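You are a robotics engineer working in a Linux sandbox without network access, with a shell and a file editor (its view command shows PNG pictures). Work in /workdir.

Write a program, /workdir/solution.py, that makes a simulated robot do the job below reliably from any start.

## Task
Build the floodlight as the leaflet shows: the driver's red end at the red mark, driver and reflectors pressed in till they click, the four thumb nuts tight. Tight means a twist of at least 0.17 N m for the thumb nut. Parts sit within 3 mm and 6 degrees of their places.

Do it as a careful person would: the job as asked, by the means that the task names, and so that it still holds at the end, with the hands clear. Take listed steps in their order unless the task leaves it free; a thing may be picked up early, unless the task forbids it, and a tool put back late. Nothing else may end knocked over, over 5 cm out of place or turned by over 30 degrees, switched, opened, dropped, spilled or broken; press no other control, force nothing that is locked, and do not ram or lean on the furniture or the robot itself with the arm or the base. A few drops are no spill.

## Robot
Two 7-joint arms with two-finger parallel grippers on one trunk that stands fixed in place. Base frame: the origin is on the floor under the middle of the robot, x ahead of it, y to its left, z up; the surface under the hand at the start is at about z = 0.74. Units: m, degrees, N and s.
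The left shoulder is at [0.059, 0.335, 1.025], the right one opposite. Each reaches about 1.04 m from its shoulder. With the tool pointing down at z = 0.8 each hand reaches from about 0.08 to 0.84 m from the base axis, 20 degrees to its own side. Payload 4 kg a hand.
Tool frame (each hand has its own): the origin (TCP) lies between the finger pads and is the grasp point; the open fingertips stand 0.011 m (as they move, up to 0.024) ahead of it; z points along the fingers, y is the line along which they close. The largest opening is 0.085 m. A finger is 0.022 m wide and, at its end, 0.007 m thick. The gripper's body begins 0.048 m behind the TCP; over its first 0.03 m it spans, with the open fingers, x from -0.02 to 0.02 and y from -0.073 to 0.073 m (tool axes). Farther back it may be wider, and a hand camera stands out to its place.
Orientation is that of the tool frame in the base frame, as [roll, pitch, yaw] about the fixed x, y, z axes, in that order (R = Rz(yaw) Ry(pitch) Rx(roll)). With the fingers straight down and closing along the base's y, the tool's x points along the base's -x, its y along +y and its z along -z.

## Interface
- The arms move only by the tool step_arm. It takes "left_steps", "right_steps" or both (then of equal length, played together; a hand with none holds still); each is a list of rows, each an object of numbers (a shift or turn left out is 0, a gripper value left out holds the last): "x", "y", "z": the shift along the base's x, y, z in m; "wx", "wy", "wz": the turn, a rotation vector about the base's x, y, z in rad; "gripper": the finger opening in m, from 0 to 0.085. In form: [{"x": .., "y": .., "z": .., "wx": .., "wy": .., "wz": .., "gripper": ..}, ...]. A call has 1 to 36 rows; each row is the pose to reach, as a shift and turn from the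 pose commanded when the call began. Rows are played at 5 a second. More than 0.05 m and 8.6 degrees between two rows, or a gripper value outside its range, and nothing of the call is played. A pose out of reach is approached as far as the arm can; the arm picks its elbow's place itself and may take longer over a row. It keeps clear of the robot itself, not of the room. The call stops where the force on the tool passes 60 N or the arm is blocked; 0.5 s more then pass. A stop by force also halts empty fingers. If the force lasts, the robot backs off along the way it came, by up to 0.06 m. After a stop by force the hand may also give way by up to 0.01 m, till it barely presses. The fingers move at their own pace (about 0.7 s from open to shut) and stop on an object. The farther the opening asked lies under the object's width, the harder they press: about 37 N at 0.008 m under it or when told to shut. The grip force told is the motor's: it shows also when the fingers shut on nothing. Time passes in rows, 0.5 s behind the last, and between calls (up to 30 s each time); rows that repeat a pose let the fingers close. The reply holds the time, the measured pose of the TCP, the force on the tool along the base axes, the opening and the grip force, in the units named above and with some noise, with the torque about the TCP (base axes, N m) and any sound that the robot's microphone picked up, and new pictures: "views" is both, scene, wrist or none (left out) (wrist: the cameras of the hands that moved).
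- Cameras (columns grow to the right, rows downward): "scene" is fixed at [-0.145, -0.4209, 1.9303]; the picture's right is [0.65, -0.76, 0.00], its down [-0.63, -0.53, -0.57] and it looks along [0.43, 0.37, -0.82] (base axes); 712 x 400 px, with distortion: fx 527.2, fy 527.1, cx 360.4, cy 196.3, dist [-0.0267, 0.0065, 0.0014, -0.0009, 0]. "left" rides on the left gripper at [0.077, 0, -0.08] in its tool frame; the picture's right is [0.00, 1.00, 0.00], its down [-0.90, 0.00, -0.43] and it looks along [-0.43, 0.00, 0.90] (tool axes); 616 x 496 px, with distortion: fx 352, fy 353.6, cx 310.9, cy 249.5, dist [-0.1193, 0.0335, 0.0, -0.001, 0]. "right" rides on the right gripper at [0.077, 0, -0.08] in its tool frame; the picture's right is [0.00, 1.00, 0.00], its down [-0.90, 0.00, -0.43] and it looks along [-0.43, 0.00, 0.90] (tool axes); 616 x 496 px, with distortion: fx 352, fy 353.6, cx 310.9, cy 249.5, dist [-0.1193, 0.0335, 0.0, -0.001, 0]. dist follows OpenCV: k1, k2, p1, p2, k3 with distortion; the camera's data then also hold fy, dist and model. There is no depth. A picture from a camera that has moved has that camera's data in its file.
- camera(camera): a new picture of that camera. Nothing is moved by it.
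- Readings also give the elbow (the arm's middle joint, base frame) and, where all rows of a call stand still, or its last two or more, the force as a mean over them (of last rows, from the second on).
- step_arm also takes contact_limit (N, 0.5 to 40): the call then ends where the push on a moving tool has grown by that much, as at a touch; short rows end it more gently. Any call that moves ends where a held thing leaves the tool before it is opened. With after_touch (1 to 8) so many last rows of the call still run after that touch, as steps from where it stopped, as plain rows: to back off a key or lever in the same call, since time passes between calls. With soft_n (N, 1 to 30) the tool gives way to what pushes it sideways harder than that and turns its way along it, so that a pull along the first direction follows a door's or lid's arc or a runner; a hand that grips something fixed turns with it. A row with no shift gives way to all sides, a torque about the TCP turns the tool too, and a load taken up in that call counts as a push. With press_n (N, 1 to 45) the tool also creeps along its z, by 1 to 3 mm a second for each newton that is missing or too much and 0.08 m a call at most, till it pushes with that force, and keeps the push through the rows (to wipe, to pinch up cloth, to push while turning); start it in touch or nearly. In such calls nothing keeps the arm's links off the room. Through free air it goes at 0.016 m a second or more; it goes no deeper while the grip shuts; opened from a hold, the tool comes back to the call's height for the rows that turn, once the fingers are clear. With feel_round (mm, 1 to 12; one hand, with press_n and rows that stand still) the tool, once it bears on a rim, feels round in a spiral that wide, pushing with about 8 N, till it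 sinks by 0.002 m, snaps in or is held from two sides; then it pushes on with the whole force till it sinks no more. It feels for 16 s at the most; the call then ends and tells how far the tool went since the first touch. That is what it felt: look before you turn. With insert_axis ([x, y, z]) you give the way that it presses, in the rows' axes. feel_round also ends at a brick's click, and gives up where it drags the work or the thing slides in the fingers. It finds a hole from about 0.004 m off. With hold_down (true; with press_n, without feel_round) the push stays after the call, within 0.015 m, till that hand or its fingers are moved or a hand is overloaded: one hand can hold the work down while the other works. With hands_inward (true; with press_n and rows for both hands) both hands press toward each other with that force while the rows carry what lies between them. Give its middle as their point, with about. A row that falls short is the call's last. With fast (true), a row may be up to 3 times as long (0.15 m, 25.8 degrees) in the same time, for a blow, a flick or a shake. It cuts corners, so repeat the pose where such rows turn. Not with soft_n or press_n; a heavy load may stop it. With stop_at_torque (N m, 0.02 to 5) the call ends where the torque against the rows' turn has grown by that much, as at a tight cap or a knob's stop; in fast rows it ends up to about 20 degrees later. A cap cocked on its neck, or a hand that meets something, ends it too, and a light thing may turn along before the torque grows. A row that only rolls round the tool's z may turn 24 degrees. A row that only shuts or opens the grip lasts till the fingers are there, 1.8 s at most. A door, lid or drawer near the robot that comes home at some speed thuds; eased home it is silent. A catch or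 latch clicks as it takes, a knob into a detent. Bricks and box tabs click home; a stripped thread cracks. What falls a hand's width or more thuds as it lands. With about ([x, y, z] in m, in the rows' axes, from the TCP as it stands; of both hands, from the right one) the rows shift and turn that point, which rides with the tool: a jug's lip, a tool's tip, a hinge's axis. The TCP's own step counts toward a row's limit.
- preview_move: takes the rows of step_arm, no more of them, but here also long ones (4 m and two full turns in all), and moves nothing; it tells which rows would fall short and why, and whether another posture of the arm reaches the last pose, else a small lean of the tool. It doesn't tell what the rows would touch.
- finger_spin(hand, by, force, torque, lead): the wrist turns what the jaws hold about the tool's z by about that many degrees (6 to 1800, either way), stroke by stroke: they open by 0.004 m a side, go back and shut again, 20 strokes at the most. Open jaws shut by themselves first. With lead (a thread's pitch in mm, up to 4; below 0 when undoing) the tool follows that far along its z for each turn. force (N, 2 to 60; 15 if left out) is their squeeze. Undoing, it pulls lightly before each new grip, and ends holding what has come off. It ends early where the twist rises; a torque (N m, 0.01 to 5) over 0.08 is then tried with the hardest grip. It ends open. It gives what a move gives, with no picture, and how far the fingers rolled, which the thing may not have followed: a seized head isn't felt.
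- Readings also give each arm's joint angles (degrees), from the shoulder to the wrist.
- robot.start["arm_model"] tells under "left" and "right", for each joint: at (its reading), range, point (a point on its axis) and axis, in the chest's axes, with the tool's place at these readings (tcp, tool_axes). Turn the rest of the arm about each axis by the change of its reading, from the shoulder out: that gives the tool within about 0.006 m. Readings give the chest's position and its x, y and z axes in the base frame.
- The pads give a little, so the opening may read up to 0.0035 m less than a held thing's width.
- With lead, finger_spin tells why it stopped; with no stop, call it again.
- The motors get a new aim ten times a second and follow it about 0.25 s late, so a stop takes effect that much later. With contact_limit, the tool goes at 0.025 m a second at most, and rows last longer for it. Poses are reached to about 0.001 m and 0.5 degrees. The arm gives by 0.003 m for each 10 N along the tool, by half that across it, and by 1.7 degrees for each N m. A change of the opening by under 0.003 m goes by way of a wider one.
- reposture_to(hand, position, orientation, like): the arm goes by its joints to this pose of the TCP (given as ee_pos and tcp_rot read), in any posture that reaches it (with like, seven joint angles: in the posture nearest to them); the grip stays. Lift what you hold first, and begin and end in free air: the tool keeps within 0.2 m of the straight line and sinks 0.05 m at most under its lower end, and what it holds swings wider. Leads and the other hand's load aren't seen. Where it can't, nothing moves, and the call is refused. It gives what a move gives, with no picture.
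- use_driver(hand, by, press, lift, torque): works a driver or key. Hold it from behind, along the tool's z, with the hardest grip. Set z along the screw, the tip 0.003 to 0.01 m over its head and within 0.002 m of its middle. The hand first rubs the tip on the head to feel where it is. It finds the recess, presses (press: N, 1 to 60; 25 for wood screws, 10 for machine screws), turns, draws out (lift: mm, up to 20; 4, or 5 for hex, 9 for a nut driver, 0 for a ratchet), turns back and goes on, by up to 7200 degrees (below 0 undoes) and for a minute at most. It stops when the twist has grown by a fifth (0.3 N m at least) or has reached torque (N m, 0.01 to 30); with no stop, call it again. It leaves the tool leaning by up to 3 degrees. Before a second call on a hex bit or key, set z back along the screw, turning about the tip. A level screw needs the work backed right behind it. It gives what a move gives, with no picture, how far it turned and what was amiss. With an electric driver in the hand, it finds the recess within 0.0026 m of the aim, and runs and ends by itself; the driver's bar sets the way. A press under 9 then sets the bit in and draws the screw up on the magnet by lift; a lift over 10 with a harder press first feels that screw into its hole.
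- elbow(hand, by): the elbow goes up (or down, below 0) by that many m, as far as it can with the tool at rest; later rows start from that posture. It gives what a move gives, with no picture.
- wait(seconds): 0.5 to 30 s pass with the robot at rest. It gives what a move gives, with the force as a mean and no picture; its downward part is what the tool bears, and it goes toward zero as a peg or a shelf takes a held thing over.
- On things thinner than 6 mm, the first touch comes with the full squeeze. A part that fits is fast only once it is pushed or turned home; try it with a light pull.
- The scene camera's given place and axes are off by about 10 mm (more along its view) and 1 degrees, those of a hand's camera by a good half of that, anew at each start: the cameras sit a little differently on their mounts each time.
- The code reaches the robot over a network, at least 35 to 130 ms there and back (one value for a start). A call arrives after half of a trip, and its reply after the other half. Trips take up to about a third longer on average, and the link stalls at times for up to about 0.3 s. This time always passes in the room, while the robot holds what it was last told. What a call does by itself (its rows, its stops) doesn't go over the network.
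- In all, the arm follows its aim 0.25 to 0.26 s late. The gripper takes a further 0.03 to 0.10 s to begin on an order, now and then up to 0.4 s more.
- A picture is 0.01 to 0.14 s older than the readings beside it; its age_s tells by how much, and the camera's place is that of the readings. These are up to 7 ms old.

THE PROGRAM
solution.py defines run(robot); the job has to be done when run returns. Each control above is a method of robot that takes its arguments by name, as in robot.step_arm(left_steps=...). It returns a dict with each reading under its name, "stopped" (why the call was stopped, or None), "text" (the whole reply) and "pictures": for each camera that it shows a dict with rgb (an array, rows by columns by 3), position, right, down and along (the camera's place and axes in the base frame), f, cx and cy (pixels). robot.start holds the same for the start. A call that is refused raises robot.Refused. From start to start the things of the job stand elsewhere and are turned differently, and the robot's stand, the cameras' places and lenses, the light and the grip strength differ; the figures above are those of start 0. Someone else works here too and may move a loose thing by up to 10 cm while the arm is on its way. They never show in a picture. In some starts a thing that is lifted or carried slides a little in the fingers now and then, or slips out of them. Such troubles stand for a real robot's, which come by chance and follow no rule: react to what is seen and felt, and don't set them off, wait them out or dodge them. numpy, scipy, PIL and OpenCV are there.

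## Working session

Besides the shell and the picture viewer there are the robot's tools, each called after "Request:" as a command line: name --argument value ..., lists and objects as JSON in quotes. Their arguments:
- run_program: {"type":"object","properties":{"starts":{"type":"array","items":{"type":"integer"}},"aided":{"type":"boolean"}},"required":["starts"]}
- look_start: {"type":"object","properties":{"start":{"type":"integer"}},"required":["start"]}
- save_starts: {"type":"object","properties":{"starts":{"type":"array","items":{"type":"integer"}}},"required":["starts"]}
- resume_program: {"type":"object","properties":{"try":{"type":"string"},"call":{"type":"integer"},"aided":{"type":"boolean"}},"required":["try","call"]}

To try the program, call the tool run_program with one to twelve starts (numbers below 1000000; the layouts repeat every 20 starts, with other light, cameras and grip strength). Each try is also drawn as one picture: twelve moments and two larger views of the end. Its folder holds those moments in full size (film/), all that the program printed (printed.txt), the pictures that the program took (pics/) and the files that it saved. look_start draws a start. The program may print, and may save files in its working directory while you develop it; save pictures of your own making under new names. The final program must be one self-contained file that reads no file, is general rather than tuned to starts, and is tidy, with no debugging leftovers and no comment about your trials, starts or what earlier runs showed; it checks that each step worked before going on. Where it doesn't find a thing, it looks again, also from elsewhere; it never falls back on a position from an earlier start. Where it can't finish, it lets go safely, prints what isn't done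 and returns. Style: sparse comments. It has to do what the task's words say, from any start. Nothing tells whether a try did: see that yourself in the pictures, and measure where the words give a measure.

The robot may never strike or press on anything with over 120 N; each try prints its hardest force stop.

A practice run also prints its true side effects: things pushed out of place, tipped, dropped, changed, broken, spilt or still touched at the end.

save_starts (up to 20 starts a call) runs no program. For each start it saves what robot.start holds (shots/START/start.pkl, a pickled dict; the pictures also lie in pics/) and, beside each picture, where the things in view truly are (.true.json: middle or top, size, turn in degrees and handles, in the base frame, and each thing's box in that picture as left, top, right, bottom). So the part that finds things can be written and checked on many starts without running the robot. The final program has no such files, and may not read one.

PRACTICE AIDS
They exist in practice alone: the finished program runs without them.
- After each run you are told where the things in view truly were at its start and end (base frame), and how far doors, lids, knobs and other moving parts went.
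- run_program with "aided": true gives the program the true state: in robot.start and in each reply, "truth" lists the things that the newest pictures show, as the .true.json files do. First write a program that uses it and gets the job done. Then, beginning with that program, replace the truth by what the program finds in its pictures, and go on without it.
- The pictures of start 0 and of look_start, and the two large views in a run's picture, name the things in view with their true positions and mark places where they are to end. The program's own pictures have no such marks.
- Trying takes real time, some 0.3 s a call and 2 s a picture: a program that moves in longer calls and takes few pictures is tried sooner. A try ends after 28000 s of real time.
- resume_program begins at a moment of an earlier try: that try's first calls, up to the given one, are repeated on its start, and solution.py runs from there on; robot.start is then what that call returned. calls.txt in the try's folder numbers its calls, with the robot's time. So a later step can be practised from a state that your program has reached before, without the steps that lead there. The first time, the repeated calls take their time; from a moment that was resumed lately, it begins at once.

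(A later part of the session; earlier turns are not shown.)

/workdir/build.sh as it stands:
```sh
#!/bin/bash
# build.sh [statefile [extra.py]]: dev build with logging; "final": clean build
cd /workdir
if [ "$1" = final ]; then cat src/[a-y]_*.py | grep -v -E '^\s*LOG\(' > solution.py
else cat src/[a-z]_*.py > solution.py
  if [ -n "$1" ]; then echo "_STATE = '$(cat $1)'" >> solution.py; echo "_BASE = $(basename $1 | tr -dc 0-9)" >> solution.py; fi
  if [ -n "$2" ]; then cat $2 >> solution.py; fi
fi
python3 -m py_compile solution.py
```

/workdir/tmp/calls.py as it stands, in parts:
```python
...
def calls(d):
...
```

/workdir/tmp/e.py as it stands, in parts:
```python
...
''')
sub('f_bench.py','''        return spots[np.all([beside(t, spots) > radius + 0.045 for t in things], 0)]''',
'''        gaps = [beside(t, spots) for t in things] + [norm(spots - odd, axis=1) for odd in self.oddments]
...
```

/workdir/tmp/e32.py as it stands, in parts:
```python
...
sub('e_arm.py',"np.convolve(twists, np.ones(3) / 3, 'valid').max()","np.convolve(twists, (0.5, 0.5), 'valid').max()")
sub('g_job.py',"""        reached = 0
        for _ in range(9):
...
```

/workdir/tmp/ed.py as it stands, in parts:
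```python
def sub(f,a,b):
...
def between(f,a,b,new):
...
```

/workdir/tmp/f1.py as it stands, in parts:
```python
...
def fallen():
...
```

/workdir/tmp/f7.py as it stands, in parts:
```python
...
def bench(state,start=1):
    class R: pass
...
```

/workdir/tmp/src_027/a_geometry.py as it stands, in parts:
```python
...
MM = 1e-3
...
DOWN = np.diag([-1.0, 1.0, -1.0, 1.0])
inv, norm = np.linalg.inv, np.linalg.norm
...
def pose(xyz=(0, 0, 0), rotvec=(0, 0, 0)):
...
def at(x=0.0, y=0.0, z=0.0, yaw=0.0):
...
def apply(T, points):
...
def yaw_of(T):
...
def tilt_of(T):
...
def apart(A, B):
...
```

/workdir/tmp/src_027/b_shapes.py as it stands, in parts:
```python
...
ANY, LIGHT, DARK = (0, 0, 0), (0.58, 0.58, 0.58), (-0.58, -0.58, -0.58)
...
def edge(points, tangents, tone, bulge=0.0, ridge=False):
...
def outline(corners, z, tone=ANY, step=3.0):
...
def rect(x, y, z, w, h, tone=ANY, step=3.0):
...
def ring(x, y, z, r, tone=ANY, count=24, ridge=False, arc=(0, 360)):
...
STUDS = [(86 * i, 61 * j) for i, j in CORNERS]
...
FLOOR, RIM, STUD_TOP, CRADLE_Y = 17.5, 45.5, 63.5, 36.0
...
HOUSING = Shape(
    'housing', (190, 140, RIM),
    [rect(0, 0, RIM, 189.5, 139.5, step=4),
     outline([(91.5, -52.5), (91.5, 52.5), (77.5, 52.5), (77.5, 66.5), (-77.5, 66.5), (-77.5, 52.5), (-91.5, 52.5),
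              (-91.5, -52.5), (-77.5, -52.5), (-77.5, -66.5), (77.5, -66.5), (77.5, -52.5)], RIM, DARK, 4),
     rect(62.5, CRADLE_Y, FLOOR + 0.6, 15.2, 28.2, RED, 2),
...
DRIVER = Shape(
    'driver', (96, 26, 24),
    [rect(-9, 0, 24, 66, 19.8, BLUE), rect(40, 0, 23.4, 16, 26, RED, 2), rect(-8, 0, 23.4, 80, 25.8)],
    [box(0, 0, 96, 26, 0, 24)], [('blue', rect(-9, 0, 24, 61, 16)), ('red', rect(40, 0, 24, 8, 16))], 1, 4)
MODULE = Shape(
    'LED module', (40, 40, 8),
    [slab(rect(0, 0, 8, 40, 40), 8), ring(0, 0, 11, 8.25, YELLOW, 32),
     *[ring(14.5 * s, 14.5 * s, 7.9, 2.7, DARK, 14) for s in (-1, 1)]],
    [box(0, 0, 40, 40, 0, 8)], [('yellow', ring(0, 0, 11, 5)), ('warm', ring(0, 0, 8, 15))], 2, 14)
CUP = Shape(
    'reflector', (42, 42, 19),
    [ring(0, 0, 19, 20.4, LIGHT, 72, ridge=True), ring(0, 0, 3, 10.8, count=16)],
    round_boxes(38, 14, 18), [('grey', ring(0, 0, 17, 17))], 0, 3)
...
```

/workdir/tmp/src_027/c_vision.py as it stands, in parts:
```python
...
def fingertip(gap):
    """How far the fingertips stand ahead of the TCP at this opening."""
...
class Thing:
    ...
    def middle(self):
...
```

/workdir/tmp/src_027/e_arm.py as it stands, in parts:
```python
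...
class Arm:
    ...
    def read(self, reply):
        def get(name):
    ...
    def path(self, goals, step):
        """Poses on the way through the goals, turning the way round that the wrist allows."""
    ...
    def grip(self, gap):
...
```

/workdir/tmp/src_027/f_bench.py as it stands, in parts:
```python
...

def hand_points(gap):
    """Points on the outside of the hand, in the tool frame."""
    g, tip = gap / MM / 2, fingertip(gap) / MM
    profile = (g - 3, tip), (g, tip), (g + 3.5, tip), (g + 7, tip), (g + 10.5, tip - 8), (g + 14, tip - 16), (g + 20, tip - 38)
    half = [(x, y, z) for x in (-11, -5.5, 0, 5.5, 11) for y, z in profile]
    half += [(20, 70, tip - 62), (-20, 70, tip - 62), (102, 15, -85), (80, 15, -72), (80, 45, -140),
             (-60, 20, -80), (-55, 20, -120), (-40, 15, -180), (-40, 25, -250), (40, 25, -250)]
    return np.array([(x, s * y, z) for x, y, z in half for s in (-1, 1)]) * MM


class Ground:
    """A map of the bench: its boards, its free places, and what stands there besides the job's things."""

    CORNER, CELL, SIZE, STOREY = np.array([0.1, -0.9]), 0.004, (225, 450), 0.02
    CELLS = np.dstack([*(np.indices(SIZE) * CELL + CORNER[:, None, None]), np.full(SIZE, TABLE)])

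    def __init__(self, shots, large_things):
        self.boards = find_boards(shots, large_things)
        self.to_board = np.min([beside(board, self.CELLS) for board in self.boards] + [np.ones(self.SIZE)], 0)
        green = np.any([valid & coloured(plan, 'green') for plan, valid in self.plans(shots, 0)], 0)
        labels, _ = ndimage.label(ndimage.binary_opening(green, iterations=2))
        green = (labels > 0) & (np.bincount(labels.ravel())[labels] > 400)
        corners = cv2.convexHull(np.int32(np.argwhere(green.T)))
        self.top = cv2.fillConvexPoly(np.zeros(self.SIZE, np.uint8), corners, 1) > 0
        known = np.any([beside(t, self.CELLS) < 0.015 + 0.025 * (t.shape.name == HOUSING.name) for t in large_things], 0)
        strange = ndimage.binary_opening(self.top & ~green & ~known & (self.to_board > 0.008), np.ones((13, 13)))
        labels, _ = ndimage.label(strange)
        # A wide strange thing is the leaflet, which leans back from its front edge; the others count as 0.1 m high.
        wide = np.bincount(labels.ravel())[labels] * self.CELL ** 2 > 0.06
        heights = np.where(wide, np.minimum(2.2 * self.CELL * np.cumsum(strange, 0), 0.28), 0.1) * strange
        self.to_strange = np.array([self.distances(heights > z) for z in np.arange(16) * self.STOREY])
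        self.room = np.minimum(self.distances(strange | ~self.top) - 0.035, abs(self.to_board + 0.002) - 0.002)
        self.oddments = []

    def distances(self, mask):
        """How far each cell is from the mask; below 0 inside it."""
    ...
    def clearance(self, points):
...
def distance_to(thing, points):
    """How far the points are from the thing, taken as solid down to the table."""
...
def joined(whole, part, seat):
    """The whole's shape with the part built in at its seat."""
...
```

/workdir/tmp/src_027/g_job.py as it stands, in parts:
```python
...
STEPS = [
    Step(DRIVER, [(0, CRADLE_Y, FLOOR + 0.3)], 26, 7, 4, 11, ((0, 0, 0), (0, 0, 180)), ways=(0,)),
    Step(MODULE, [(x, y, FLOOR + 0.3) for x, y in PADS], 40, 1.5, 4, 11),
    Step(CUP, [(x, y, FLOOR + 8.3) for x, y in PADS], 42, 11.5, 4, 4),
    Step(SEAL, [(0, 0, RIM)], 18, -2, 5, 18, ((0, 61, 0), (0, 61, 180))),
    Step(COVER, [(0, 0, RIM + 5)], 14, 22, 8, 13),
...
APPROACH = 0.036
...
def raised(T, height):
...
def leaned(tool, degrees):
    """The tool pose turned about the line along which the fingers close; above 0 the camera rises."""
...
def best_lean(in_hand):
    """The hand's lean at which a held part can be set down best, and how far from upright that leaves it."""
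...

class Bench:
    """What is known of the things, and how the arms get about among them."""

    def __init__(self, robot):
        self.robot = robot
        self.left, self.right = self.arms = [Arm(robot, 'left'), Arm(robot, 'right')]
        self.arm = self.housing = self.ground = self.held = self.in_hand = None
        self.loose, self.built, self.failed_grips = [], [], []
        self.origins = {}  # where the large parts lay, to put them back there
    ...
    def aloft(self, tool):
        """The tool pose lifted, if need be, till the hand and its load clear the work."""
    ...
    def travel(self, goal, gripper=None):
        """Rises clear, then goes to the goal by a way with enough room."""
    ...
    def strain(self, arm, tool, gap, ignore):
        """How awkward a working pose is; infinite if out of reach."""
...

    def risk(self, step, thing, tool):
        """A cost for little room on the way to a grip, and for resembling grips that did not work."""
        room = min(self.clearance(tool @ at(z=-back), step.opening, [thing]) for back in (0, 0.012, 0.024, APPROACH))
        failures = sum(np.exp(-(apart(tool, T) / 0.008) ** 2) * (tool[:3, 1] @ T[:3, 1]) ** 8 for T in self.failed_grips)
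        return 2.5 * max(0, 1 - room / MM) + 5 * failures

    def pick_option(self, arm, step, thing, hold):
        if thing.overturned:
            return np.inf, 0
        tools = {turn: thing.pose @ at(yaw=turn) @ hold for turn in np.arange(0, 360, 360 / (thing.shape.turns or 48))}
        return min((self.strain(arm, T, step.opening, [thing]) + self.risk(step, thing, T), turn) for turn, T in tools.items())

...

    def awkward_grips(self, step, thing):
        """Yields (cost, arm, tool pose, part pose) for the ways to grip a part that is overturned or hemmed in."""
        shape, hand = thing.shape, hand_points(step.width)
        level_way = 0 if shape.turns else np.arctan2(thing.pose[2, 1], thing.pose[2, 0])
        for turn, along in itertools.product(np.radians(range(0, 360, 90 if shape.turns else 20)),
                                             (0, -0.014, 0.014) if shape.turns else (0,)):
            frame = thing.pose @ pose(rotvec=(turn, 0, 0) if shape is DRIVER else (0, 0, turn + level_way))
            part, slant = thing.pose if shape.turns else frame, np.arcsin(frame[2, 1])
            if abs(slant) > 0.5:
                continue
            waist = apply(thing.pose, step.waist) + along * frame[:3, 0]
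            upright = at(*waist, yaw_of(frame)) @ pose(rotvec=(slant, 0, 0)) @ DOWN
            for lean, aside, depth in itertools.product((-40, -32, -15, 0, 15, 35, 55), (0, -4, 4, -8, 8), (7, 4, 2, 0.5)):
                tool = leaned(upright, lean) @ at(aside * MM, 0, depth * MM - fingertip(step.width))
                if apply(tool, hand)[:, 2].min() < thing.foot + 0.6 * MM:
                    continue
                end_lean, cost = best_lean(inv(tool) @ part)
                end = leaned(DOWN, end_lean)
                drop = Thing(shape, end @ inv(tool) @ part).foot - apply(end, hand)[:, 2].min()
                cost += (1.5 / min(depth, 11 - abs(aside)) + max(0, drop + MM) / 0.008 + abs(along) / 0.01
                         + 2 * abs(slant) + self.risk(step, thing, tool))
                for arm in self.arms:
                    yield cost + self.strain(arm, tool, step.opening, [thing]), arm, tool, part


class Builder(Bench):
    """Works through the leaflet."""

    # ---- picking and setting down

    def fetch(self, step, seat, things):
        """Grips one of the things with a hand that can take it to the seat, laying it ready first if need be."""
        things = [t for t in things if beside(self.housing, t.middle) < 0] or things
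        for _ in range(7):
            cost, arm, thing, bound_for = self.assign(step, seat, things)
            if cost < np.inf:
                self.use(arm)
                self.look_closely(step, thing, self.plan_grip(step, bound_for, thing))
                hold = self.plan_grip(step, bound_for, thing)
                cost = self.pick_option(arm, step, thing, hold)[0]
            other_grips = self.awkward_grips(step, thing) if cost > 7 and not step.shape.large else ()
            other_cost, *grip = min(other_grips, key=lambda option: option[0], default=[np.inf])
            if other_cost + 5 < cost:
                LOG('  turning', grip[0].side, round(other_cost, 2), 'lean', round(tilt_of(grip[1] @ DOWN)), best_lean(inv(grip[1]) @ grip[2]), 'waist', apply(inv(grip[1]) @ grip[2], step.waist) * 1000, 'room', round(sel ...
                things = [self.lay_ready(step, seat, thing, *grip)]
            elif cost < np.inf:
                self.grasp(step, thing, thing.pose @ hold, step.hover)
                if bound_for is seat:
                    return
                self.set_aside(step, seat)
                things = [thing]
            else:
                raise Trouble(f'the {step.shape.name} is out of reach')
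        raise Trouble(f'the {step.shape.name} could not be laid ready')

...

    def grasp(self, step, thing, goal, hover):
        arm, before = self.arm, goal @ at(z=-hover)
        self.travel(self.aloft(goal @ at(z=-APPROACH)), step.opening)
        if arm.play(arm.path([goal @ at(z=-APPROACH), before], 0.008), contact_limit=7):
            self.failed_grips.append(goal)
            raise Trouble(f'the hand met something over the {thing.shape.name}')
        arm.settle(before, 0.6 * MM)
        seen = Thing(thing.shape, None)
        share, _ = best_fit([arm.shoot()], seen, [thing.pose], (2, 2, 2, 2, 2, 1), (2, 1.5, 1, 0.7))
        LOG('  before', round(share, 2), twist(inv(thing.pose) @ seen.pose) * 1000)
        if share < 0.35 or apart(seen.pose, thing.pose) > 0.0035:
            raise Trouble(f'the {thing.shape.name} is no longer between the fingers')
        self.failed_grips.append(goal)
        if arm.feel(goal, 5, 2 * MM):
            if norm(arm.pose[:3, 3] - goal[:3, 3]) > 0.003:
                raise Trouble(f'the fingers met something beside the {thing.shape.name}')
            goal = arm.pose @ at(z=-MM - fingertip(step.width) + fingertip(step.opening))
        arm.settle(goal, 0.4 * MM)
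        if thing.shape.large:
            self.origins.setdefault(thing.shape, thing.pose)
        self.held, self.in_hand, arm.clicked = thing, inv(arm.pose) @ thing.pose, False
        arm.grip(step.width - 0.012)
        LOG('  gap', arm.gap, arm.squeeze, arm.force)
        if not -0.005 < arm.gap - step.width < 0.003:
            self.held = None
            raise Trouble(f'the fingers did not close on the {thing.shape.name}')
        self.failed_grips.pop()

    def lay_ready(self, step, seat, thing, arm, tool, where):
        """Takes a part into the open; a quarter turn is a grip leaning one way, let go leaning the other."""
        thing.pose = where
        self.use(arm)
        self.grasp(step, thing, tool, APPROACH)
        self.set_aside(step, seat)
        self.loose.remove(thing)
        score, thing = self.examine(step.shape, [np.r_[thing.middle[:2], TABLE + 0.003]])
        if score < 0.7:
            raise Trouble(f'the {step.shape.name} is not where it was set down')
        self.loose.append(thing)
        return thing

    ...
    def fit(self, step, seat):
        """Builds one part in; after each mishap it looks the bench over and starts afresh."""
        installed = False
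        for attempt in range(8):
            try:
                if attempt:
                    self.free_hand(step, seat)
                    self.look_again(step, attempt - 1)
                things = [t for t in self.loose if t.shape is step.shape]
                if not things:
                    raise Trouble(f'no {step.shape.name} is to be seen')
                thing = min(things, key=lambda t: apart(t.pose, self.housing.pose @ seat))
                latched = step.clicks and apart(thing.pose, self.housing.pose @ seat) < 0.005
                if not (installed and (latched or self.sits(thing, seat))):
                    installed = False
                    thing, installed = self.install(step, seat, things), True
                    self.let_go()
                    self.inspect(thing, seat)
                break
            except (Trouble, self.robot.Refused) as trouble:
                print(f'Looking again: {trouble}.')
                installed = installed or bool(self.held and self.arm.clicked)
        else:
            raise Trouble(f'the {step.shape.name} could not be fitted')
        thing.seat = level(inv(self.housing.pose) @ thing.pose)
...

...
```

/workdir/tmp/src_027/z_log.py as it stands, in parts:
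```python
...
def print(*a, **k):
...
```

View /workdir/tmp/a.png

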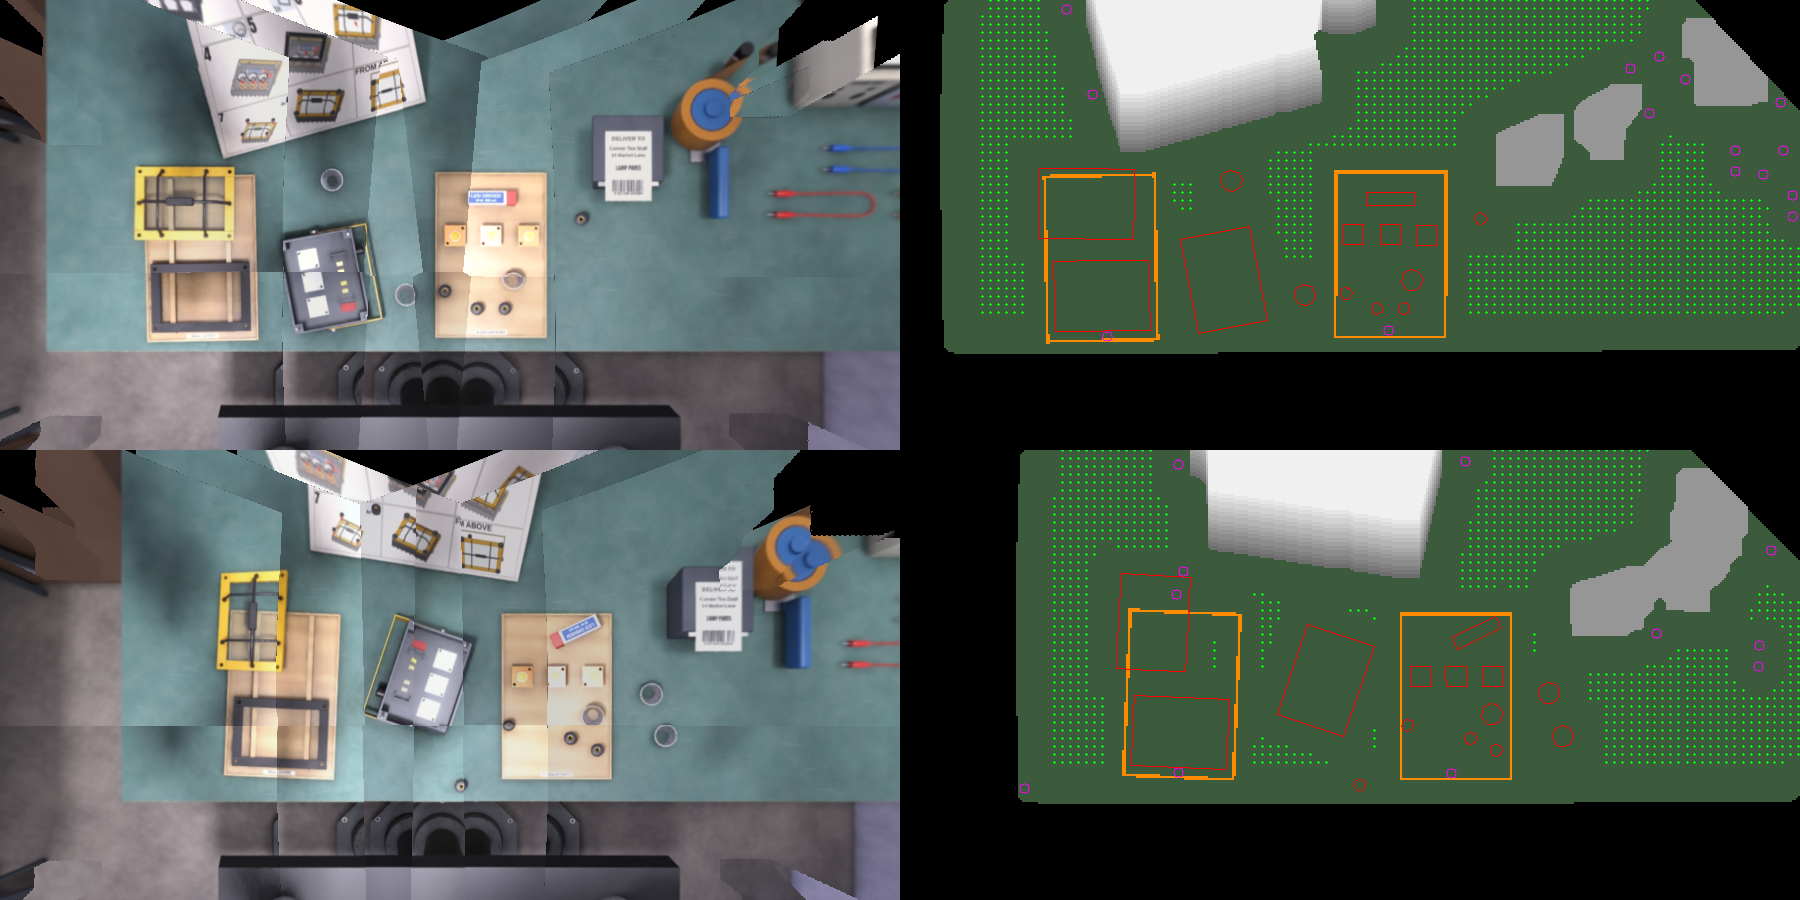

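```bash
cd /workdir && cat tmp/f7.py | head -30; cat > tmp/mc.py <<'E'
import sys; sys.path.insert(0,'/workdir/tmp')
from dev import *
LOG=lambda *a:None
rng=np.random.default_rng(1)
def housing(nmod,ncup):
    sh=joined(HOUSING,DRIVER,STEPS[0].seats[0])
    for s in STEPS[1].seats[:nmod]: sh=joined(sh,MODULE,s)
    for s in STEPS[2].seats[:ncup]: sh=joined(sh,CUP,s)
    return Thing(sh,at())
def dense(shape):
    if not shape.turns: return shape.fallen.edges[:,:3]
    g=np.linspace(-.5,.5,11); return np.array(list(itertools.product(g,g,(0,1))))*shape.size
def drop(H,shape,tilts):
    P=dense(shape)
    while True:
        T=at(rng.uniform(-80,80)*MM,rng.uniform(-55,55)*MM,0,rng.uniform(0,360))@pose(rotvec=(0,np.radians(rng.choice(tilts)),0))@at(yaw=rng.choice([0,90,45]))
        T[2,3]-=apply(T,P)[:,2].min()
        for z in np.arange(FLOOR+.3,FLOOR+(2 if shape is MODULE else 10),1):
            if distance_to(H,apply(raised(T,z*MM),P)).min()>0: return Thing(shape,raised(T,z*MM))
def room(H,tool,gap):
    P=hand_points(gap)
    return distance_to(H,np.vstack([apply(tool@at(z=-b),P) for b in (0,.012,.024,.036)])).min()
def family(step,thing,asides,spare,yaws=(0,),leans=(-40,-32,-15,0,15,35,55),depths=(7,4,2),shifts=(0,),flat=False):
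    shape,hand=thing.shape,hand_points(step.width)
    level_way=0 if shape.turns else np.arctan2(thing.pose[2,1],thing.pose[2,0])
    for lean,aside,depth in sorted(itertools.product(leans,asides,depths),key=lambda o:abs(o[0])+abs(o[1])+o[2]):
      for turn in np.radians(range(0,180,90 if shape.turns else 20)):
        frame=thing.pose@pose(rotvec=(0,0,turn+level_way)); slant=np.arcsin(frame[2,1])
        if abs(slant)>.5: continue
        for yw,sh in itertools.product(yaws,shifts):
            up=at(*apply(thing.pose,step.waist),yaw_of(frame))@pose(rotvec=(slant,0,0))@at(yaw=yw)@DOWN
            tool=(leaned(up@at(aside*MM,sh*MM),lean) if flat else leaned(up,lean)@at(aside*MM,sh*MM))@at(0,0,depth*MM-fingertip(step.width))
            if apply(tool,hand)[:,2].min()<thing.foot+.6*MM: continue
            a=np.radians(abs(yw))
            yield tool,step.width/np.cos(a)+.022*np.tan(a)+2*(spare+abs(sh))*MM
if __name__=='__main__':
  for step,tilts in ((STEPS[1],(0,18,162,180,90)),(STEPS[2],(0,25,62,155,180))):
    res=[]
    for k in range(60):
        H=housing(rng.integers(3),0) if step.shape is MODULE else housing(3,rng.integers(3))
        t=drop(H,step.shape,tilts); A=(0,-4,4,-8,8); B=(0,-8,8,-14,14,-20,20) if step.shape.turns else A
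        ok=lambda **k:any(room(H,T,g)>.3*MM for T,g in family(step,t,**k))
        r=[ok(asides=A,spare=4)]
        r+=[r[0] or ok(asides=B,spare=4,flat=True)]
        r+=[r[1] or ok(asides=B,spare=2,flat=bool(step.shape.turns))]
        r+=[r[2] or ok(asides=B,spare=1.5,flat=bool(step.shape.turns),depths=(2,.5))]
        res.append(r)
        if not r[-1]: print('  ',t.middle*1000,round(tilt_of(t.pose)),round(yaw_of(t.pose)))
    print(step.shape.name,np.mean(res,0),flush=True)
E
time python3 tmp/mc.py
```

```text
import sys,time; sys.path.insert(0,'/workdir/tmp')
from f1 import *
import base64,zlib
dev.CALLS=lambda b:''
def bench(state,start=1):
    class R: pass
    R.start=pickle.load(open(f'/workdir/shots/{start}/start.pkl','rb'))
    b=Builder(R); st=pickle.loads(zlib.decompress(base64.b64decode(open(state).read())))
    unpack=lambda k:[Thing(globals()[n],p) for n,p in st.get(k,[])]
    b.housing=Thing(HOUSING,st['H']); b.loose=unpack('loose'); b.uneven=unpack('uneven'); b.blemishes=st.get('blemishes',[])
    for n,seat in st['built']:
        t=Thing(globals()[n],st['H']@seat); t.seat=seat; b.built.append(t); b.housing.shape=joined(b.housing.shape,t.shape,seat)
    b.ground=Ground.__new__(Ground); b.ground.__dict__={k:v.astype(float) for k,v in st['ground'].items()}; b.ground.boards=unpack('boards')
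    if 'top' in st['ground']: b.ground.top=b.ground.top>0
    return b
   [35.29  8.48 46.08] 90 100
   [59.64  0.86 46.08] 90 99
   [-44.21  11.56  46.08] 90 -70
   [65.62  2.83 28.78] 18 109
   [ 51.47 -32.43  46.08] 90 -54
   [ 49.24 -19.67  46.08] 90 82
   [-65.85  18.07  46.08] 90 -27
   [ 50.29 -32.56  46.08] 90 6
   [ 54.21 -42.84  46.08] 90 -129
   [ -7.91 -22.82  46.08] 90 129
   [66.03  2.1  46.08] 90 -111
   [ 52.3  -29.82  46.08] 90 151
   [ 46.35 -34.36  46.08] 90 27
   [-11.34 -33.97  46.08] 90 -41
   [-63.22   8.14  46.08] 90 132
   [ 16.49 -39.61  46.08] 90 -95
   [ 30.48 -11.17  46.08] 90 153
   [ 63.93 -38.74  37.8 ] 90 91
   [ 61.46 -38.16  21.8 ] 0 161
   [57.9  10.37 46.08] 90 -44
LED module [0.48 0.58 0.62 0.67]
   [66.46 26.92 33.95] 62 122
   [-69.23  17.55  43.06] 155 -58
reflector [0.95 0.95 0.95 0.97]
real	0m10.045s
user	0m10.099s
sys	0m0.096s
```

```bash
cd /workdir && python3 - <<'E'
s=open('tmp/mc.py').read()
s=s.replace("T=at(rng.uniform(-80,80)*MM,rng.uniform(-55,55)*MM,0,rng.uniform(0,360))@pose(rotvec=(0,np.radians(rng.choice(tilts)),0))@at(yaw=rng.choice([0,90,45]))","T=at(rng.uniform(-80,80)*MM,rng.uniform(-55,55)*MM,0,rng.uniform(0,360))@pose(rotvec=(0,np.radians(tilt),0))@at(yaw=rng.choice([0,90,45*(tilt!=90)]))")
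s=s.replace("    P=dense(shape)\n","    P=dense(shape); tilt=rng.choice(tilts)\n").replace("(0,18,162,180,90)","(0,18,18,162,162,172,90)").replace("range(60)","range(200)")
open('tmp/mc.py','w').write(s)
E
time python3 tmp/mc.py
```

```text
   [-34.48 -37.56  27.78] 162 -101
   [-12.56  -3.53  24.54] 172 -72
   [-69.59  36.3   37.8 ] 90 -174
   [-68.48   9.38  37.8 ] 90 -44
   [41.26 -9.75 25.7 ] 172 -79
   [ 65.76 -34.67  21.8 ] 0 -75
   [-68.47  23.02  37.8 ] 90 99
   [-74.98  47.76  37.8 ] 90 144
   [ 64.09 -32.03  21.8 ] 0 -83
   [ 59.19 -41.36  21.8 ] 0 74
   [-53.29 -37.86  28.78] 162 69
   [ 6.11 -7.98 28.78] 162 -88
   [ 64.37 -32.4   27.78] 162 -25
   [ 66.46 -28.03  27.78] 18 4
   [ 59.37 -30.83  25.7 ] 172 1
   [ 63.24 -31.71  21.8 ] 0 -178
   [ 60.72 -31.38  21.8 ] 0 -87
   [ 24.91 -41.25  28.78] 162 -8
   [ 60.52 -34.94  25.7 ] 172 78
   [ 60.39 -33.44  24.54] 172 11
   [ 7.32  2.18 37.8 ] 90 0
   [-12.26  -0.61  21.8 ] 0 100
   [ 64.21 -32.36  24.54] 172 -70
   [ 55.48 -36.79  24.54] 172 -137
   [ 66.55 -31.03  21.8 ] 0 -172
   [ 60.76 -35.94  37.8 ] 90 -136
   [ 59.47 -37.99  21.8 ] 0 173
   [ 62.58 -32.73  21.8 ] 0 8
   [ 53.05 -39.93  27.78] 162 73
   [66.36 27.56 37.8 ] 90 144
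   [ 62.16 -31.74  24.54] 172 -168
   [64.38 -5.53 30.34] 18 106
   [ 59.69 -32.06  21.8 ] 0 90
   [ 59.14 -34.53  27.78] 162 111
   [66.01  1.47 28.78] 162 -78
   [ 59.2  -34.83  24.54] 172 -164
   [ 59.84 -37.22  21.8 ] 0 -26
   [-63.42  -0.48  27.78] 162 -22
   [39.32 -8.42 21.8 ] 0 -159
   [ 67.55 -30.58  21.8 ] 0 94
LED module [0.54 0.68 0.72 0.8 ]
   [-67.9   22.53  32.  ] 25 -6
reflector [0.98 0.98 0.98 0.99]/workdir/tmp/mc.py:28: RuntimeWarning: invalid value encountered in arcsin
  frame=thing.pose@pose(rotvec=(0,0,turn+level_way)); slant=np.arcsin(frame[2,1])

real	1m19.779s
user	1m19.881s
sys	0m0.072s
```

```bash
cd /workdir && cat > tmp/mc2.py <<'E'
from mc import *
step=STEPS[1]; B=(0,-8,8,-14,14,-20,20); res=[]
def plan(H,t):
    P=apply(t.pose,t.shape.fallen.edges[:,:3]); base=min(0,distance_to(H,P).min())
    tools=[at(*t.middle[:2],t.middle[2]-.002+fingertip(.04),yaw_of(t.pose)+y)@at(a*MM)@DOWN for y in (0,90) for a in (0,-14,14)]
    opts=[]
    for a in np.radians(range(0,360,20)):
        for r in np.arange(2,42,2)*MM:
            S=at(r*np.cos(a),r*np.sin(a))
            if distance_to(H,apply(S,P)).min()<base-.7*MM: break
            if r>.005: opts.append((min(.004,max(distance_to(H,apply(S@T,hand_points(step.opening))).min() for T in tools))-.02*r,r,a))
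    return max(opts,default=None)
for k in range(150):
    H=housing(rng.integers(3),0); t=drop(H,step.shape,(0,18,18,162,162,172))
    ok=lambda t,**k:any(room(H,T,g)>.3*MM for T,g in family(step,t,asides=B,flat=True,leans=(0,-15,15),**k))
    r=[ok(t,spare=2.5,depths=(2,.5))]; t0=t.middle
    for n in range(2):
        if r[-1]: r.append(True); continue
        p=plan(H,t)
        if p: t=Thing(t.shape,at(p[1]*np.cos(p[2]),p[1]*np.sin(p[2]))@t.pose)
        r.append(ok(t,spare=2.5,depths=(2,.5)))
    r.append(r[-1] or ok(t,spare=1.5,depths=(-1,),yaws=(0,-10,10,-20,20)))
    if not r[-2]: print(t0*1000,t.middle*1000,round(tilt_of(t.pose)),round(yaw_of(t.pose)),p and np.round(p,4),len(H.shape.boxes)-11,r[-1])
    res.append(r)
print(np.mean(res,0))
E
cd tmp; time python3 mc2.py
```

```text
[-34.48 -37.56  27.78] [-25.85 -40.7   27.78] 162 -101 [0.   0.01 5.24] 0 True
[ 61.24 -33.7   21.8 ] [ 64.8  -35.75  21.8 ] 0 -171 [-0.    0.01  4.54] 2 False
[ 60.72 -31.38  21.8 ] [ 60.72 -31.38  21.8 ] 0 -87 [-0.    0.01  3.14] 2 True
[ 24.91 -41.25  28.78] [ 35.14 -47.16  28.78] 162 -8 [0.   0.01 5.93] 0 True
[ 60.33 -31.55  21.8 ] [ 60.69 -33.61  21.8 ] 0 -174 [-0.    0.01  3.49] 2 False
[ 47.51 -33.51  27.78] [ 51.07 -43.27  27.78] 162 92 [0.   0.01 4.54] 2 False
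[ 59.22 -32.47  25.7 ] [ 59.57 -30.5   25.7 ] 172 -7 [-0.    0.01  1.4 ] 2 True
[  4.79 -40.62  27.78] [ 12.52 -30.77  27.78] 162 91 [0.   0.01 0.  ] 1 True
[-57.66 -21.1   27.78] [-69.3  -23.15  27.78] 162 -176 [0.   0.01 3.14] 0 True
[0.81 0.92 0.94 0.98]
real	0m41.876s
user	0m41.965s
sys	0m0.064s
```

```bash
cd /workdir && cat > tmp/mc3.py <<'E'
from mc import *
step=STEPS[1]; B=(0,-8,8,-14,14,-20,20); res=[]
for k in range(150):
    H=housing(rng.integers(3),0); t=drop(H,step.shape,(0,18,18,162,162,172,90))
    ok=lambda t,asides=B,leans=(0,-15,15),**k:any(room(H,T,g)>.3*MM for T,g in family(step,t,asides=asides,flat=True,leans=leans,**k))
    D=(2,-.5,-12) if abs(tilt_of(t.pose)-90)<5 else (2,-.5)
    r=[ok(t,spare=2,depths=D)]
    r.append(r[0] or ok(t,spare=2,depths=D,yaws=(-12,12)))
    r.append(r[0] or ok(t,spare=2,depths=D,asides=(-25,25,4,-4,11,-11,17,-17)))
    r.append(r[0] or ok(t,spare=2,depths=D,leans=(-32,35,55)))
    r.append(any(r) or ok(t,spare=2,depths=D,yaws=(-12,12,-24,24),asides=B+(-25,25)))
    if not r[-1]: print(t.middle*1000,round(tilt_of(t.pose)),round(yaw_of(t.pose)),len(H.shape.boxes)-11)
    res.append(r)
print(np.mean(res,0))
E
cd tmp; time python3 mc3.py
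```

```text
[ 65.76 -34.67  21.8 ] 0 -75 2
[ 64.09 -32.03  21.8 ] 0 -83 2
[ 59.19 -41.36  21.8 ] 0 74 2
[ 64.37 -32.4   27.78] 162 -25 2
[ 66.46 -28.03  27.78] 18 4 2
[ 66.55 -31.03  21.8 ] 0 -172 2
[ 62.58 -32.73  21.8 ] 0 8 2
[0.87 0.93 0.9  0.87 0.95]
real	0m43.684s
user	0m43.808s
sys	0m0.048s
```

```bash
cd /workdir && cat > tmp/mc4.py <<'E'
from f7 import *
from calls import calls
b=bench('/workdir/runs/028_start65/state191.txt',5)
H=b.housing
rim=np.vstack([outline([(91.5, -52.5), (91.5, 52.5), (77.5, 52.5), (77.5, 66.5), (-77.5, 66.5), (-77.5, 52.5), (-91.5, 52.5),(-91.5, -52.5), (-77.5, -52.5), (-77.5, -66.5), (77.5, -66.5), (77.5, -52.5)], RIM, DARK, 1),rect(0,0,RIM,190,140,step=1),*[ring(x,y,STUD_TOP,3) for x,y in STUDS]])[:,:3]
for c in calls('028_start65'):
    if c['kw'].get('contact_limit') in (5,7) and 'stopped' in c['rest'] and c['n']>190:
        T=pose(c['pos'],Rotation.from_euler('xyz',c['rot'],degrees=True).as_rotvec())
        P=apply(inv(T)@H.pose,rim)*1000; g=c['gap']*500; tip=fingertip(c['gap'])*1000
        Q=np.c_[P[:,0],abs(P[:,1])-g,tip-P[:,2]]; Q=Q[(abs(Q[:,0])<12.5)&(Q[:,1]>-1)&(Q[:,1]<26)&(Q[:,2]>-3)]
        print(c['n'],round(distance_to(H,apply(T,hand_points(c['gap']))).min()*1000,1),c['f'],Q[np.argsort(Q[:,1]-Q[:,2]*.4)[[0,len(Q)//8,len(Q)//3]]].round(1).tolist() if len(Q) else '')
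E
cd tmp; python3 mc4.py
```

```text
198 0.2 [-0.1  0.1  0.7] [[-1.0, -1.0, 0.5], [2.4, -1.0, -1.9], [0.4, 1.5, -0.4]]
275 -0.2 [ 0.5 -0.1  2. ] [[11.2, -0.4, 0.4], [10.8, 0.4, 0.0], [7.6, 0.4, -2.7]]
338 0.7 [0.4 0.3 0.9] [[12.1, 14.5, 24.1], [9.7, 16.2, 23.5], [-3.6, 10.4, 1.3]]
412 3.8 [-0.6  0.3  0.5] [[-11.0, -0.4, 9.4], [-11.0, -0.4, 9.4], [-11.3, 0.4, 9.8]]
488 -1.0 [-0.1 -0.2  0.1] [[-3.8, -0.6, 2.3], [-3.3, -0.1, 1.6], [-0.1, -0.6, -2.9]]
553 0.2 [0.  0.  1.6] [[10.8, 6.1, -0.3], [2.8, 14.0, 15.9], [4.7, 16.0, 17.1]]
```

```bash
cd /workdir && cat > tmp/e33.py <<'E'
from ed import *
between('f_bench.py','def hand_points','class Ground','''def hand_points(gap):
    """Points on the outside of the hand, in the tool frame."""
    g, tip = gap / MM / 2, fingertip(gap) / MM
    profile = (-3, 0), (0, 0), (3.5, 0), (7, 0), (10.5, 8), (14, 16), (16, 24), (20, 38)
    half = [(x, g + y, tip - z) for x in (-11, -5.5, 0, 5.5, 11) for y, z in profile]
    half += [(x, g + y, tip - z) for x in (-11, 11) for y in (0, 7) for z in (3, 6, 9)]
    half += [(20, 70, tip - 62), (-20, 70, tip - 62), (102, 15, -85), (80, 15, -72), (80, 45, -140),
             (-60, 20, -80), (-55, 20, -120), (-40, 15, -180), (-40, 25, -250), (40, 25, -250)]
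    return np.array([(x, s * y, z) for x, y, z in half for s in (-1, 1)]) * MM


''')
between('f_bench.py','        strange = ndimage.binary_opening(self.top','        self.oddments = []','''        unknown = self.top & ~green & ~known & (self.to_board > 0.008)
        strange = ndimage.binary_opening(unknown, np.ones((13, 13)))
        # A wide strange thing is the leaflet, which leans back from its front edge.
        # The others count as 0.1 m high, and a label may stand out from their upper half.
        wide = patch_areas(strange) * self.CELL ** 2 > 0.06
        heights = np.where(wide, np.minimum(2.2 * self.CELL * np.cumsum(strange, 0), 0.28), 0.1) * strange
        eaves = self.distances(strange & ~wide) < 0.03
        self.to_strange = np.array([self.distances((heights > z) | eaves & (0.05 < z < 0.09)) for z in np.arange(16) * self.STOREY])
        cluttered = patch_areas(ndimage.binary_opening(unknown, iterations=2)) > 220
        self.room = np.minimum(self.distances(cluttered | ~self.top) - 0.035, abs(self.to_board + 0.002) - 0.002)
''')
sub('f_bench.py','''        labels, _ = ndimage.label(ndimage.binary_opening(green, iterations=2))
        green = (labels > 0) & (np.bincount(labels.ravel())[labels] > 400)
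''','''        green = patch_areas(ndimage.binary_opening(green, iterations=2)) > 400
''')
sub('f_bench.py','class Ground:','''def patch_areas(mask):
    labels, _ = ndimage.label(mask)
    return np.bincount(labels.ravel())[labels] * mask


class Ground:''')
between('g_job.py','    def risk(','    def pick_option','''    def risk(self, thing, tool, opening):
        """A cost for little room on the way to a grip, and for resembling grips that did not work."""
        room = min(self.clearance(tool @ at(z=-back), opening, [thing]) for back in (0, 0.012, 0.024, APPROACH))
        failures = sum(np.exp(-(apart(tool, T) / 0.008) ** 2) * (tool[:3, 1] @ T[:3, 1]) ** 8 for T in self.failed_grips)
        return 2.5 * max(0, 1 - room / MM) + 7 * (room < -0.3 * MM) + 5 * failures

''')
sub('g_job.py','self.risk(step, thing, T), turn)','self.risk(thing, T, step.opening), turn)')
sub('g_job.py','''        return min((self.strain(arm, T, step.opening, [thing]) + self.risk(thing, T, step.opening), turn) for turn, T in tools.items())
''','''        return min((self.strain(arm, T, step.opening, [thing]) + self.risk(thing, T, step.opening), turn)
                   for turn, T in tools.items())
''')
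between('g_job.py','    def awkward_grips','class Builder','''    def awkward_grip(self, step, thing):
        """The easiest (cost, arm, tool pose, opening, part pose) to grip a part that is overturned or hemmed in."""
        best = (np.inf,)
        for cost, tool, opening, part in sorted(odd_grips(step, thing), key=lambda grip: grip[0]):
            if cost > best[0]:
                break
            cost += self.risk(thing, tool, opening)
            if cost < best[0]:
                options = [(cost + self.strain(arm, tool, opening, [thing]), arm, tool, opening, part) for arm in self.arms]
                best = min(best, *options, key=lambda option: option[0])
        return best


''')
sub('g_job.py','class Bench:','''def odd_grips(step, thing):
    """Yields (cost, tool pose, opening, part pose) for grips that lean, or are off-centre, skewed or narrow."""
    shape, hand = thing.shape, hand_points(step.width)
    level_way = 0 if shape.turns else np.arctan2(thing.pose[2, 1], thing.pose[2, 0])
    roomy = itertools.product((-40, -32, -15, 0, 15, 35, 55), (7, 4, 2, 0.5), (0, -14, 14), [0], [step.opening])
    cramped = itertools.product((-15, 0, 15), (2, 0.5, -0.5), (0, -17, 17), (0, -12, 12), [step.width + 4 * MM])
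    for (lean, depth, along, skew, opening), turn in itertools.product(
            [*roomy, *cramped], np.radians(range(0, 360, 90 if shape.turns else 20))):
        frame = thing.pose @ pose(rotvec=(turn, 0, 0) if shape is DRIVER else (0, 0, turn + level_way))
        if abs(frame[2, 1]) > 0.48 or not shape.turns and (along or skew or depth < 0):
            continue
        part, slant = thing.pose if shape.turns else frame, np.arcsin(frame[2, 1])
        waist = apply(thing.pose, step.waist) + along * MM * frame[:3, 0]
        upright = at(*waist, yaw_of(frame)) @ pose(rotvec=(slant, 0, 0)) @ at(yaw=skew) @ DOWN
        for aside in (0, -4, 4, -8, 8):
            tool = leaned(upright, lean) @ at(aside * MM, 0, depth * MM - fingertip(step.width))
            if apply(tool, hand)[:, 2].min() > thing.foot + 0.6 * MM:
                end_lean, cost = best_lean(inv(tool) @ part)
                end = leaned(DOWN, end_lean)
                drop = Thing(shape, end @ inv(tool) @ part).foot - apply(end, hand)[:, 2].min()
                cost += (1.5 / np.clip(depth, 0.4, 11 - abs(aside)) + max(0, drop + MM) / 0.008
                         + abs(along) / 10 + abs(skew) / 8 + 2 * abs(slant) + (opening < step.opening))
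                yield cost, tool, opening, part


class Bench:''')
between('g_job.py','            other_grips = self.awk','            if other_cost + 5','''            other_cost, *grip = self.awkward_grip(step, thing) if cost > 7 and not step.shape.large else [np.inf]
''')
sub('g_job.py',"best_lean(inv(grip[1]) @ grip[2]), 'waist', apply(inv(grip[1]) @ grip[2], step.waist) * 1000, 'room', round(self.clearance(grip[1], step.opening, [thing]), 3))","best_lean(inv(grip[1]) @ grip[3]), 'waist', apply(inv(grip[1]) @ grip[3], step.waist) * 1000, 'open', round(grip[2], 3), 'room', round(self.clearance(grip[1], grip[2], [thing]), 4))")
sub('g_job.py','self.grasp(step, thing, thing.pose @ hold, step.hover)','self.grasp(step, thing, thing.pose @ hold, step.opening, step.hover)')
sub('g_job.py','def grasp(self, step, thing, goal, hover):','def grasp(self, step, thing, goal, opening, hover):')
sub('g_job.py','self.travel(self.aloft(goal @ at(z=-APPROACH)), step.opening)','self.travel(self.aloft(goal @ at(z=-APPROACH)), opening)')
sub('g_job.py','fingertip(step.width) + fingertip(step.opening))','fingertip(step.width) + fingertip(opening))')
sub('g_job.py','def lay_ready(self, step, seat, thing, arm, tool, where):','def lay_ready(self, step, seat, thing, arm, tool, opening, where):')
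sub('g_job.py','self.grasp(step, thing, tool, APPROACH)','self.grasp(step, thing, tool, opening, APPROACH)')
sub('g_job.py','for attempt in range(8):','for attempt in range(12):')
E
cd tmp && python3 e33.py && cat > mc5.py <<'E'
from f7 import *
import mc
b=bench('/workdir/runs/028_start65/state191.txt',5); st=STEPS[1]
t=[t for t in b.loose if t.shape is MODULE and t.overturned][0]
def rep(t):
    t0=time.time(); c,arm,tool,op,part=b.awkward_grip(st,t); 
    room=min(b.clearance(tool@at(z=-k*MM),op,[t]) for k in range(0,37,2))
    print(round(tilt_of(t.pose)),round(c,1),arm.side,'lean',round(tilt_of(tool@DOWN)),np.round(best_lean(inv(tool)@part)),apply(inv(tool)@part,st.waist)*1000,op,'room',round(room*1000,1),'t',round(time.time()-t0,1),flush=True); return room
rep(t)
b.loose.remove(t); R=[]
for k in range(30):
    sh=joined(HOUSING,DRIVER,STEPS[0].seats[0])
    for s in st.seats[:k%3]: sh=joined(sh,MODULE,s)
    b.housing.shape=sh
    t=mc.drop(Thing(sh,at()),mc.MODULE,(0,18,18,162,162,172,90)); t=Thing(MODULE,b.housing.pose@t.pose)
    R.append(rep(t))
print(np.mean(np.array(R)>0))
E
time python3 mc5.py
```

```text
162 12.6 left lean 15 [56.  2.] [-5.85  3.35 29.76] 0.044 room -0.5 t 7.0
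162 7.2 left lean 42 [37.  4.] [-0.45 -0.   31.66] 0.048 room 5.5 t 1.0
162 4.6 left lean 34 [45.  2.] [ 8.  -0.  20.5] 0.048 room 4.3 t 0.6
18 2.8 right lean 0 [-18.   0.] [ 4.   0.  20.5] 0.048 room 2.4 t 2.8
90 2.8 left lean 32 [58.  0.] [-0.58 -0.   32.37] 0.048 room 6.6 t 0.7
18 3.4 right lean 37 [48.  0.] [ 1.39 -0.   30.89] 0.048 room 6.0 t 4.2
172 12.7 left lean 6 [-6.  6.] [-24.55   3.52  22.19] 0.044 room 3.7 t 6.6
18 2.2 left lean 13 [13.  0.] [ 0.   0.  20.5] 0.048 room 5.9 t 1.1
162 6.8 right lean 15 [57.  4.] [ 8.  -0.  18.5] 0.048 room 0.9 t 1.8
18 5.9 left lean 18 [-0.  0.] [ 8.  0. 22.] 0.048 room 1.8 t 4.9
0 3.5 left lean 0 [0. 0.] [-22.    -0.    20.48] 0.048 room 4.4 t 3.0
172 5.6 right lean 40 [42.  2.] [-1.35  0.   30.92] 0.048 room 2.9 t 0.7
90 4.8 left lean 32 [58.  0.] [-0.57 -0.   32.36] 0.048 room 1.1 t 4.1
172 11.7 left lean 8 [-0.  6.] [-8. -0. 22.] 0.048 room 1.3 t 5.6
0 3.5 right lean 0 [-0.  0.] [-22.     0.    20.52] 0.048 room 4.4 t 3.7
162 5.8 left lean 40 [32.  2.] [-3.43 -0.   32.36] 0.048 room 3.5 t 1.7
18 6.5 right lean 18 [-0.  0.] [ 0. -0. 22.] 0.048 room 0.8 t 8.0
162 6.1 left lean 42 [37.  2.] [-0.45 -0.   31.66] 0.048 room 4.0 t 0.9
162 5.1 left lean 34 [45.  2.] [ 8.  -0.  20.5] 0.048 room 3.3 t 0.8
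90 3.8 left lean 32 [58.  0.] [-0.58 -0.   32.37] 0.048 room 3.2 t 2.6
162 4.9 left lean 15 [57.  2.] [-7.73  0.   26.14] 0.048 room 4.8 t 1.3
0 17.3 right lean 0 [-0.  0.] [-0.   0.  18.5] 0.048 room -1.4 t 12.0
172 12.5 left lean 8 [0. 6.] [-22.    -0.    21.98] 0.048 room 2.9 t 6.8
18 2.5 left lean 20 [-28.   0.] [ 8.   0.  20.5] 0.048 room 4.1 t 2.4
0 17.6 left lean 0 [-0.  0.] [ 4.   0.  18.5] 0.048 room -1.5 t 12.4
18 1.9 left lean 13 [-13.   0.] [ 8.  -0.  20.5] 0.048 room 7.2 t 1.3
162 5.6 left lean 19 [62.  2.] [ 8.   0.  20.5] 0.048 room 0.3 t 1.0
172 19.9 right lean 40 [58.  2.] [ 8.   0.  18.5] 0.048 room -1.9 t 8.2
90 4.3 left lean 40 [50.  0.] [16.99 -0.   31.23] 0.048 room 7.6 t 4.3
162 12.4 right lean 17 [2. 6.] [ 4.   0.  20.5] 0.044 room 1.0 t 9.1
18 3.6 left lean 19 [2. 0.] [-8.   0.  18.5] 0.048 room 1.0 t 4.4
0.9
real	2m14.073s
user	2m12.427s
sys	0m0.131s
```

```bash
cd /workdir && cat > tmp/x_mod.py <<'E'

_seats = Builder.open_seats
Builder.open_seats = lambda self: [s for s in _seats(self) if s[0].shape is MODULE][:1]
E
./build.sh runs/028_start65/state191.txt tmp/x_mod.py; sed -n 189,193p runs/028_start65/calls.txt
```

```text
189 498.4 s camera
190 504.5 s step_arm
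191 504.5 s camera
192 540.2 s step_arm
193 548.4 s step_arm
```

Request:
resume_program --try "028_start65" --call 191

```text
start 65: the program ran to its end; ended at 1170 s after 218 calls; force stops 0; side effects: none; picture: runs/029_start65/film.png
truly, at the start (base frame, m): floodlight housing middle [0.505, 0.195, 0.772], turned -111.0 degrees; led module middle [0.495, 0.007, 0.759], turned -90.0 degrees; led module middle [0.495, -0.065, 0.759], turned -90.0 degrees; led module middle [0.495, -0.137, 0.759], turned -90.0 degrees; seal frame middle [0.381, 0.505, 0.76], turned -95.0 degrees; glazed cover middle [0.599, 0.572, 0.774], turned 60.0 degrees; led driver middle [0.598, -0.117, 0.758], turned 95.0 degrees; reflector cup middle [0.331, 0.196, 0.749], turned -155.0 degrees; reflector cup middle [0.572, 0.025, 0.755], turned 111.0 degrees; reflector cup middle [0.331, -0.233, 0.749], turned -144.0 degrees; thumb nut middle [0.304, 0.025, 0.754], turned 50.0 degrees; thumb nut middle [0.305, -0.077, 0.754], turned 41.0 degrees; thumb nut middle [0.347, -0.092, 0.754], turned 90.0 degrees; thumb nut middle [0.41, -0.24, 0.748], turned 140.0 degrees; address label middle [0.595, -0.345, 0.815], turned -90.0 degrees; label feeder middle [0.621, -0.345, 0.777], turned -90.0 degrees
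truly, at the end (base frame, m): floodlight housing middle [0.505, 0.195, 0.772], turned -111.0 degrees; led module middle [0.489, 0.254, 0.763], turned -111.0 degrees; led module middle [0.495, -0.065, 0.759], turned -90.0 degrees; seal frame middle [0.381, 0.505, 0.76], turned -95.0 degrees; glazed cover middle [0.599, 0.572, 0.774], turned 60.0 degrees; led driver middle [0.525, 0.187, 0.77], turned -111.0 degrees; reflector cup middle [0.331, 0.196, 0.749], turned -155.0 degrees; reflector cup middle [0.572, 0.025, 0.755], turned 111.0 degrees; thumb nut middle [0.304, 0.025, 0.754], turned 50.0 degrees; thumb nut middle [0.305, -0.077, 0.754], turned 41.0 degrees; thumb nut middle [0.347, -0.092, 0.754], turned 90.0 degrees; floodlight cover board middle [0.457, 0.499, 0.749], turned -95.0 degrees; red banana plug middle [0.519, -0.66, 0.746], turned 0.0 degrees; red banana plug middle [0.561, -0.66, 0.746], turned 0.0 degrees; red patch lead middle [0.54, -0.773, 0.742]; address label middle [0.595, -0.345, 0.815], turned -90.0 degrees
Looking again: the fingers met something beside the LED module.
Looking again: the fingers met something beside the LED module.
Not done: LED module.
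```

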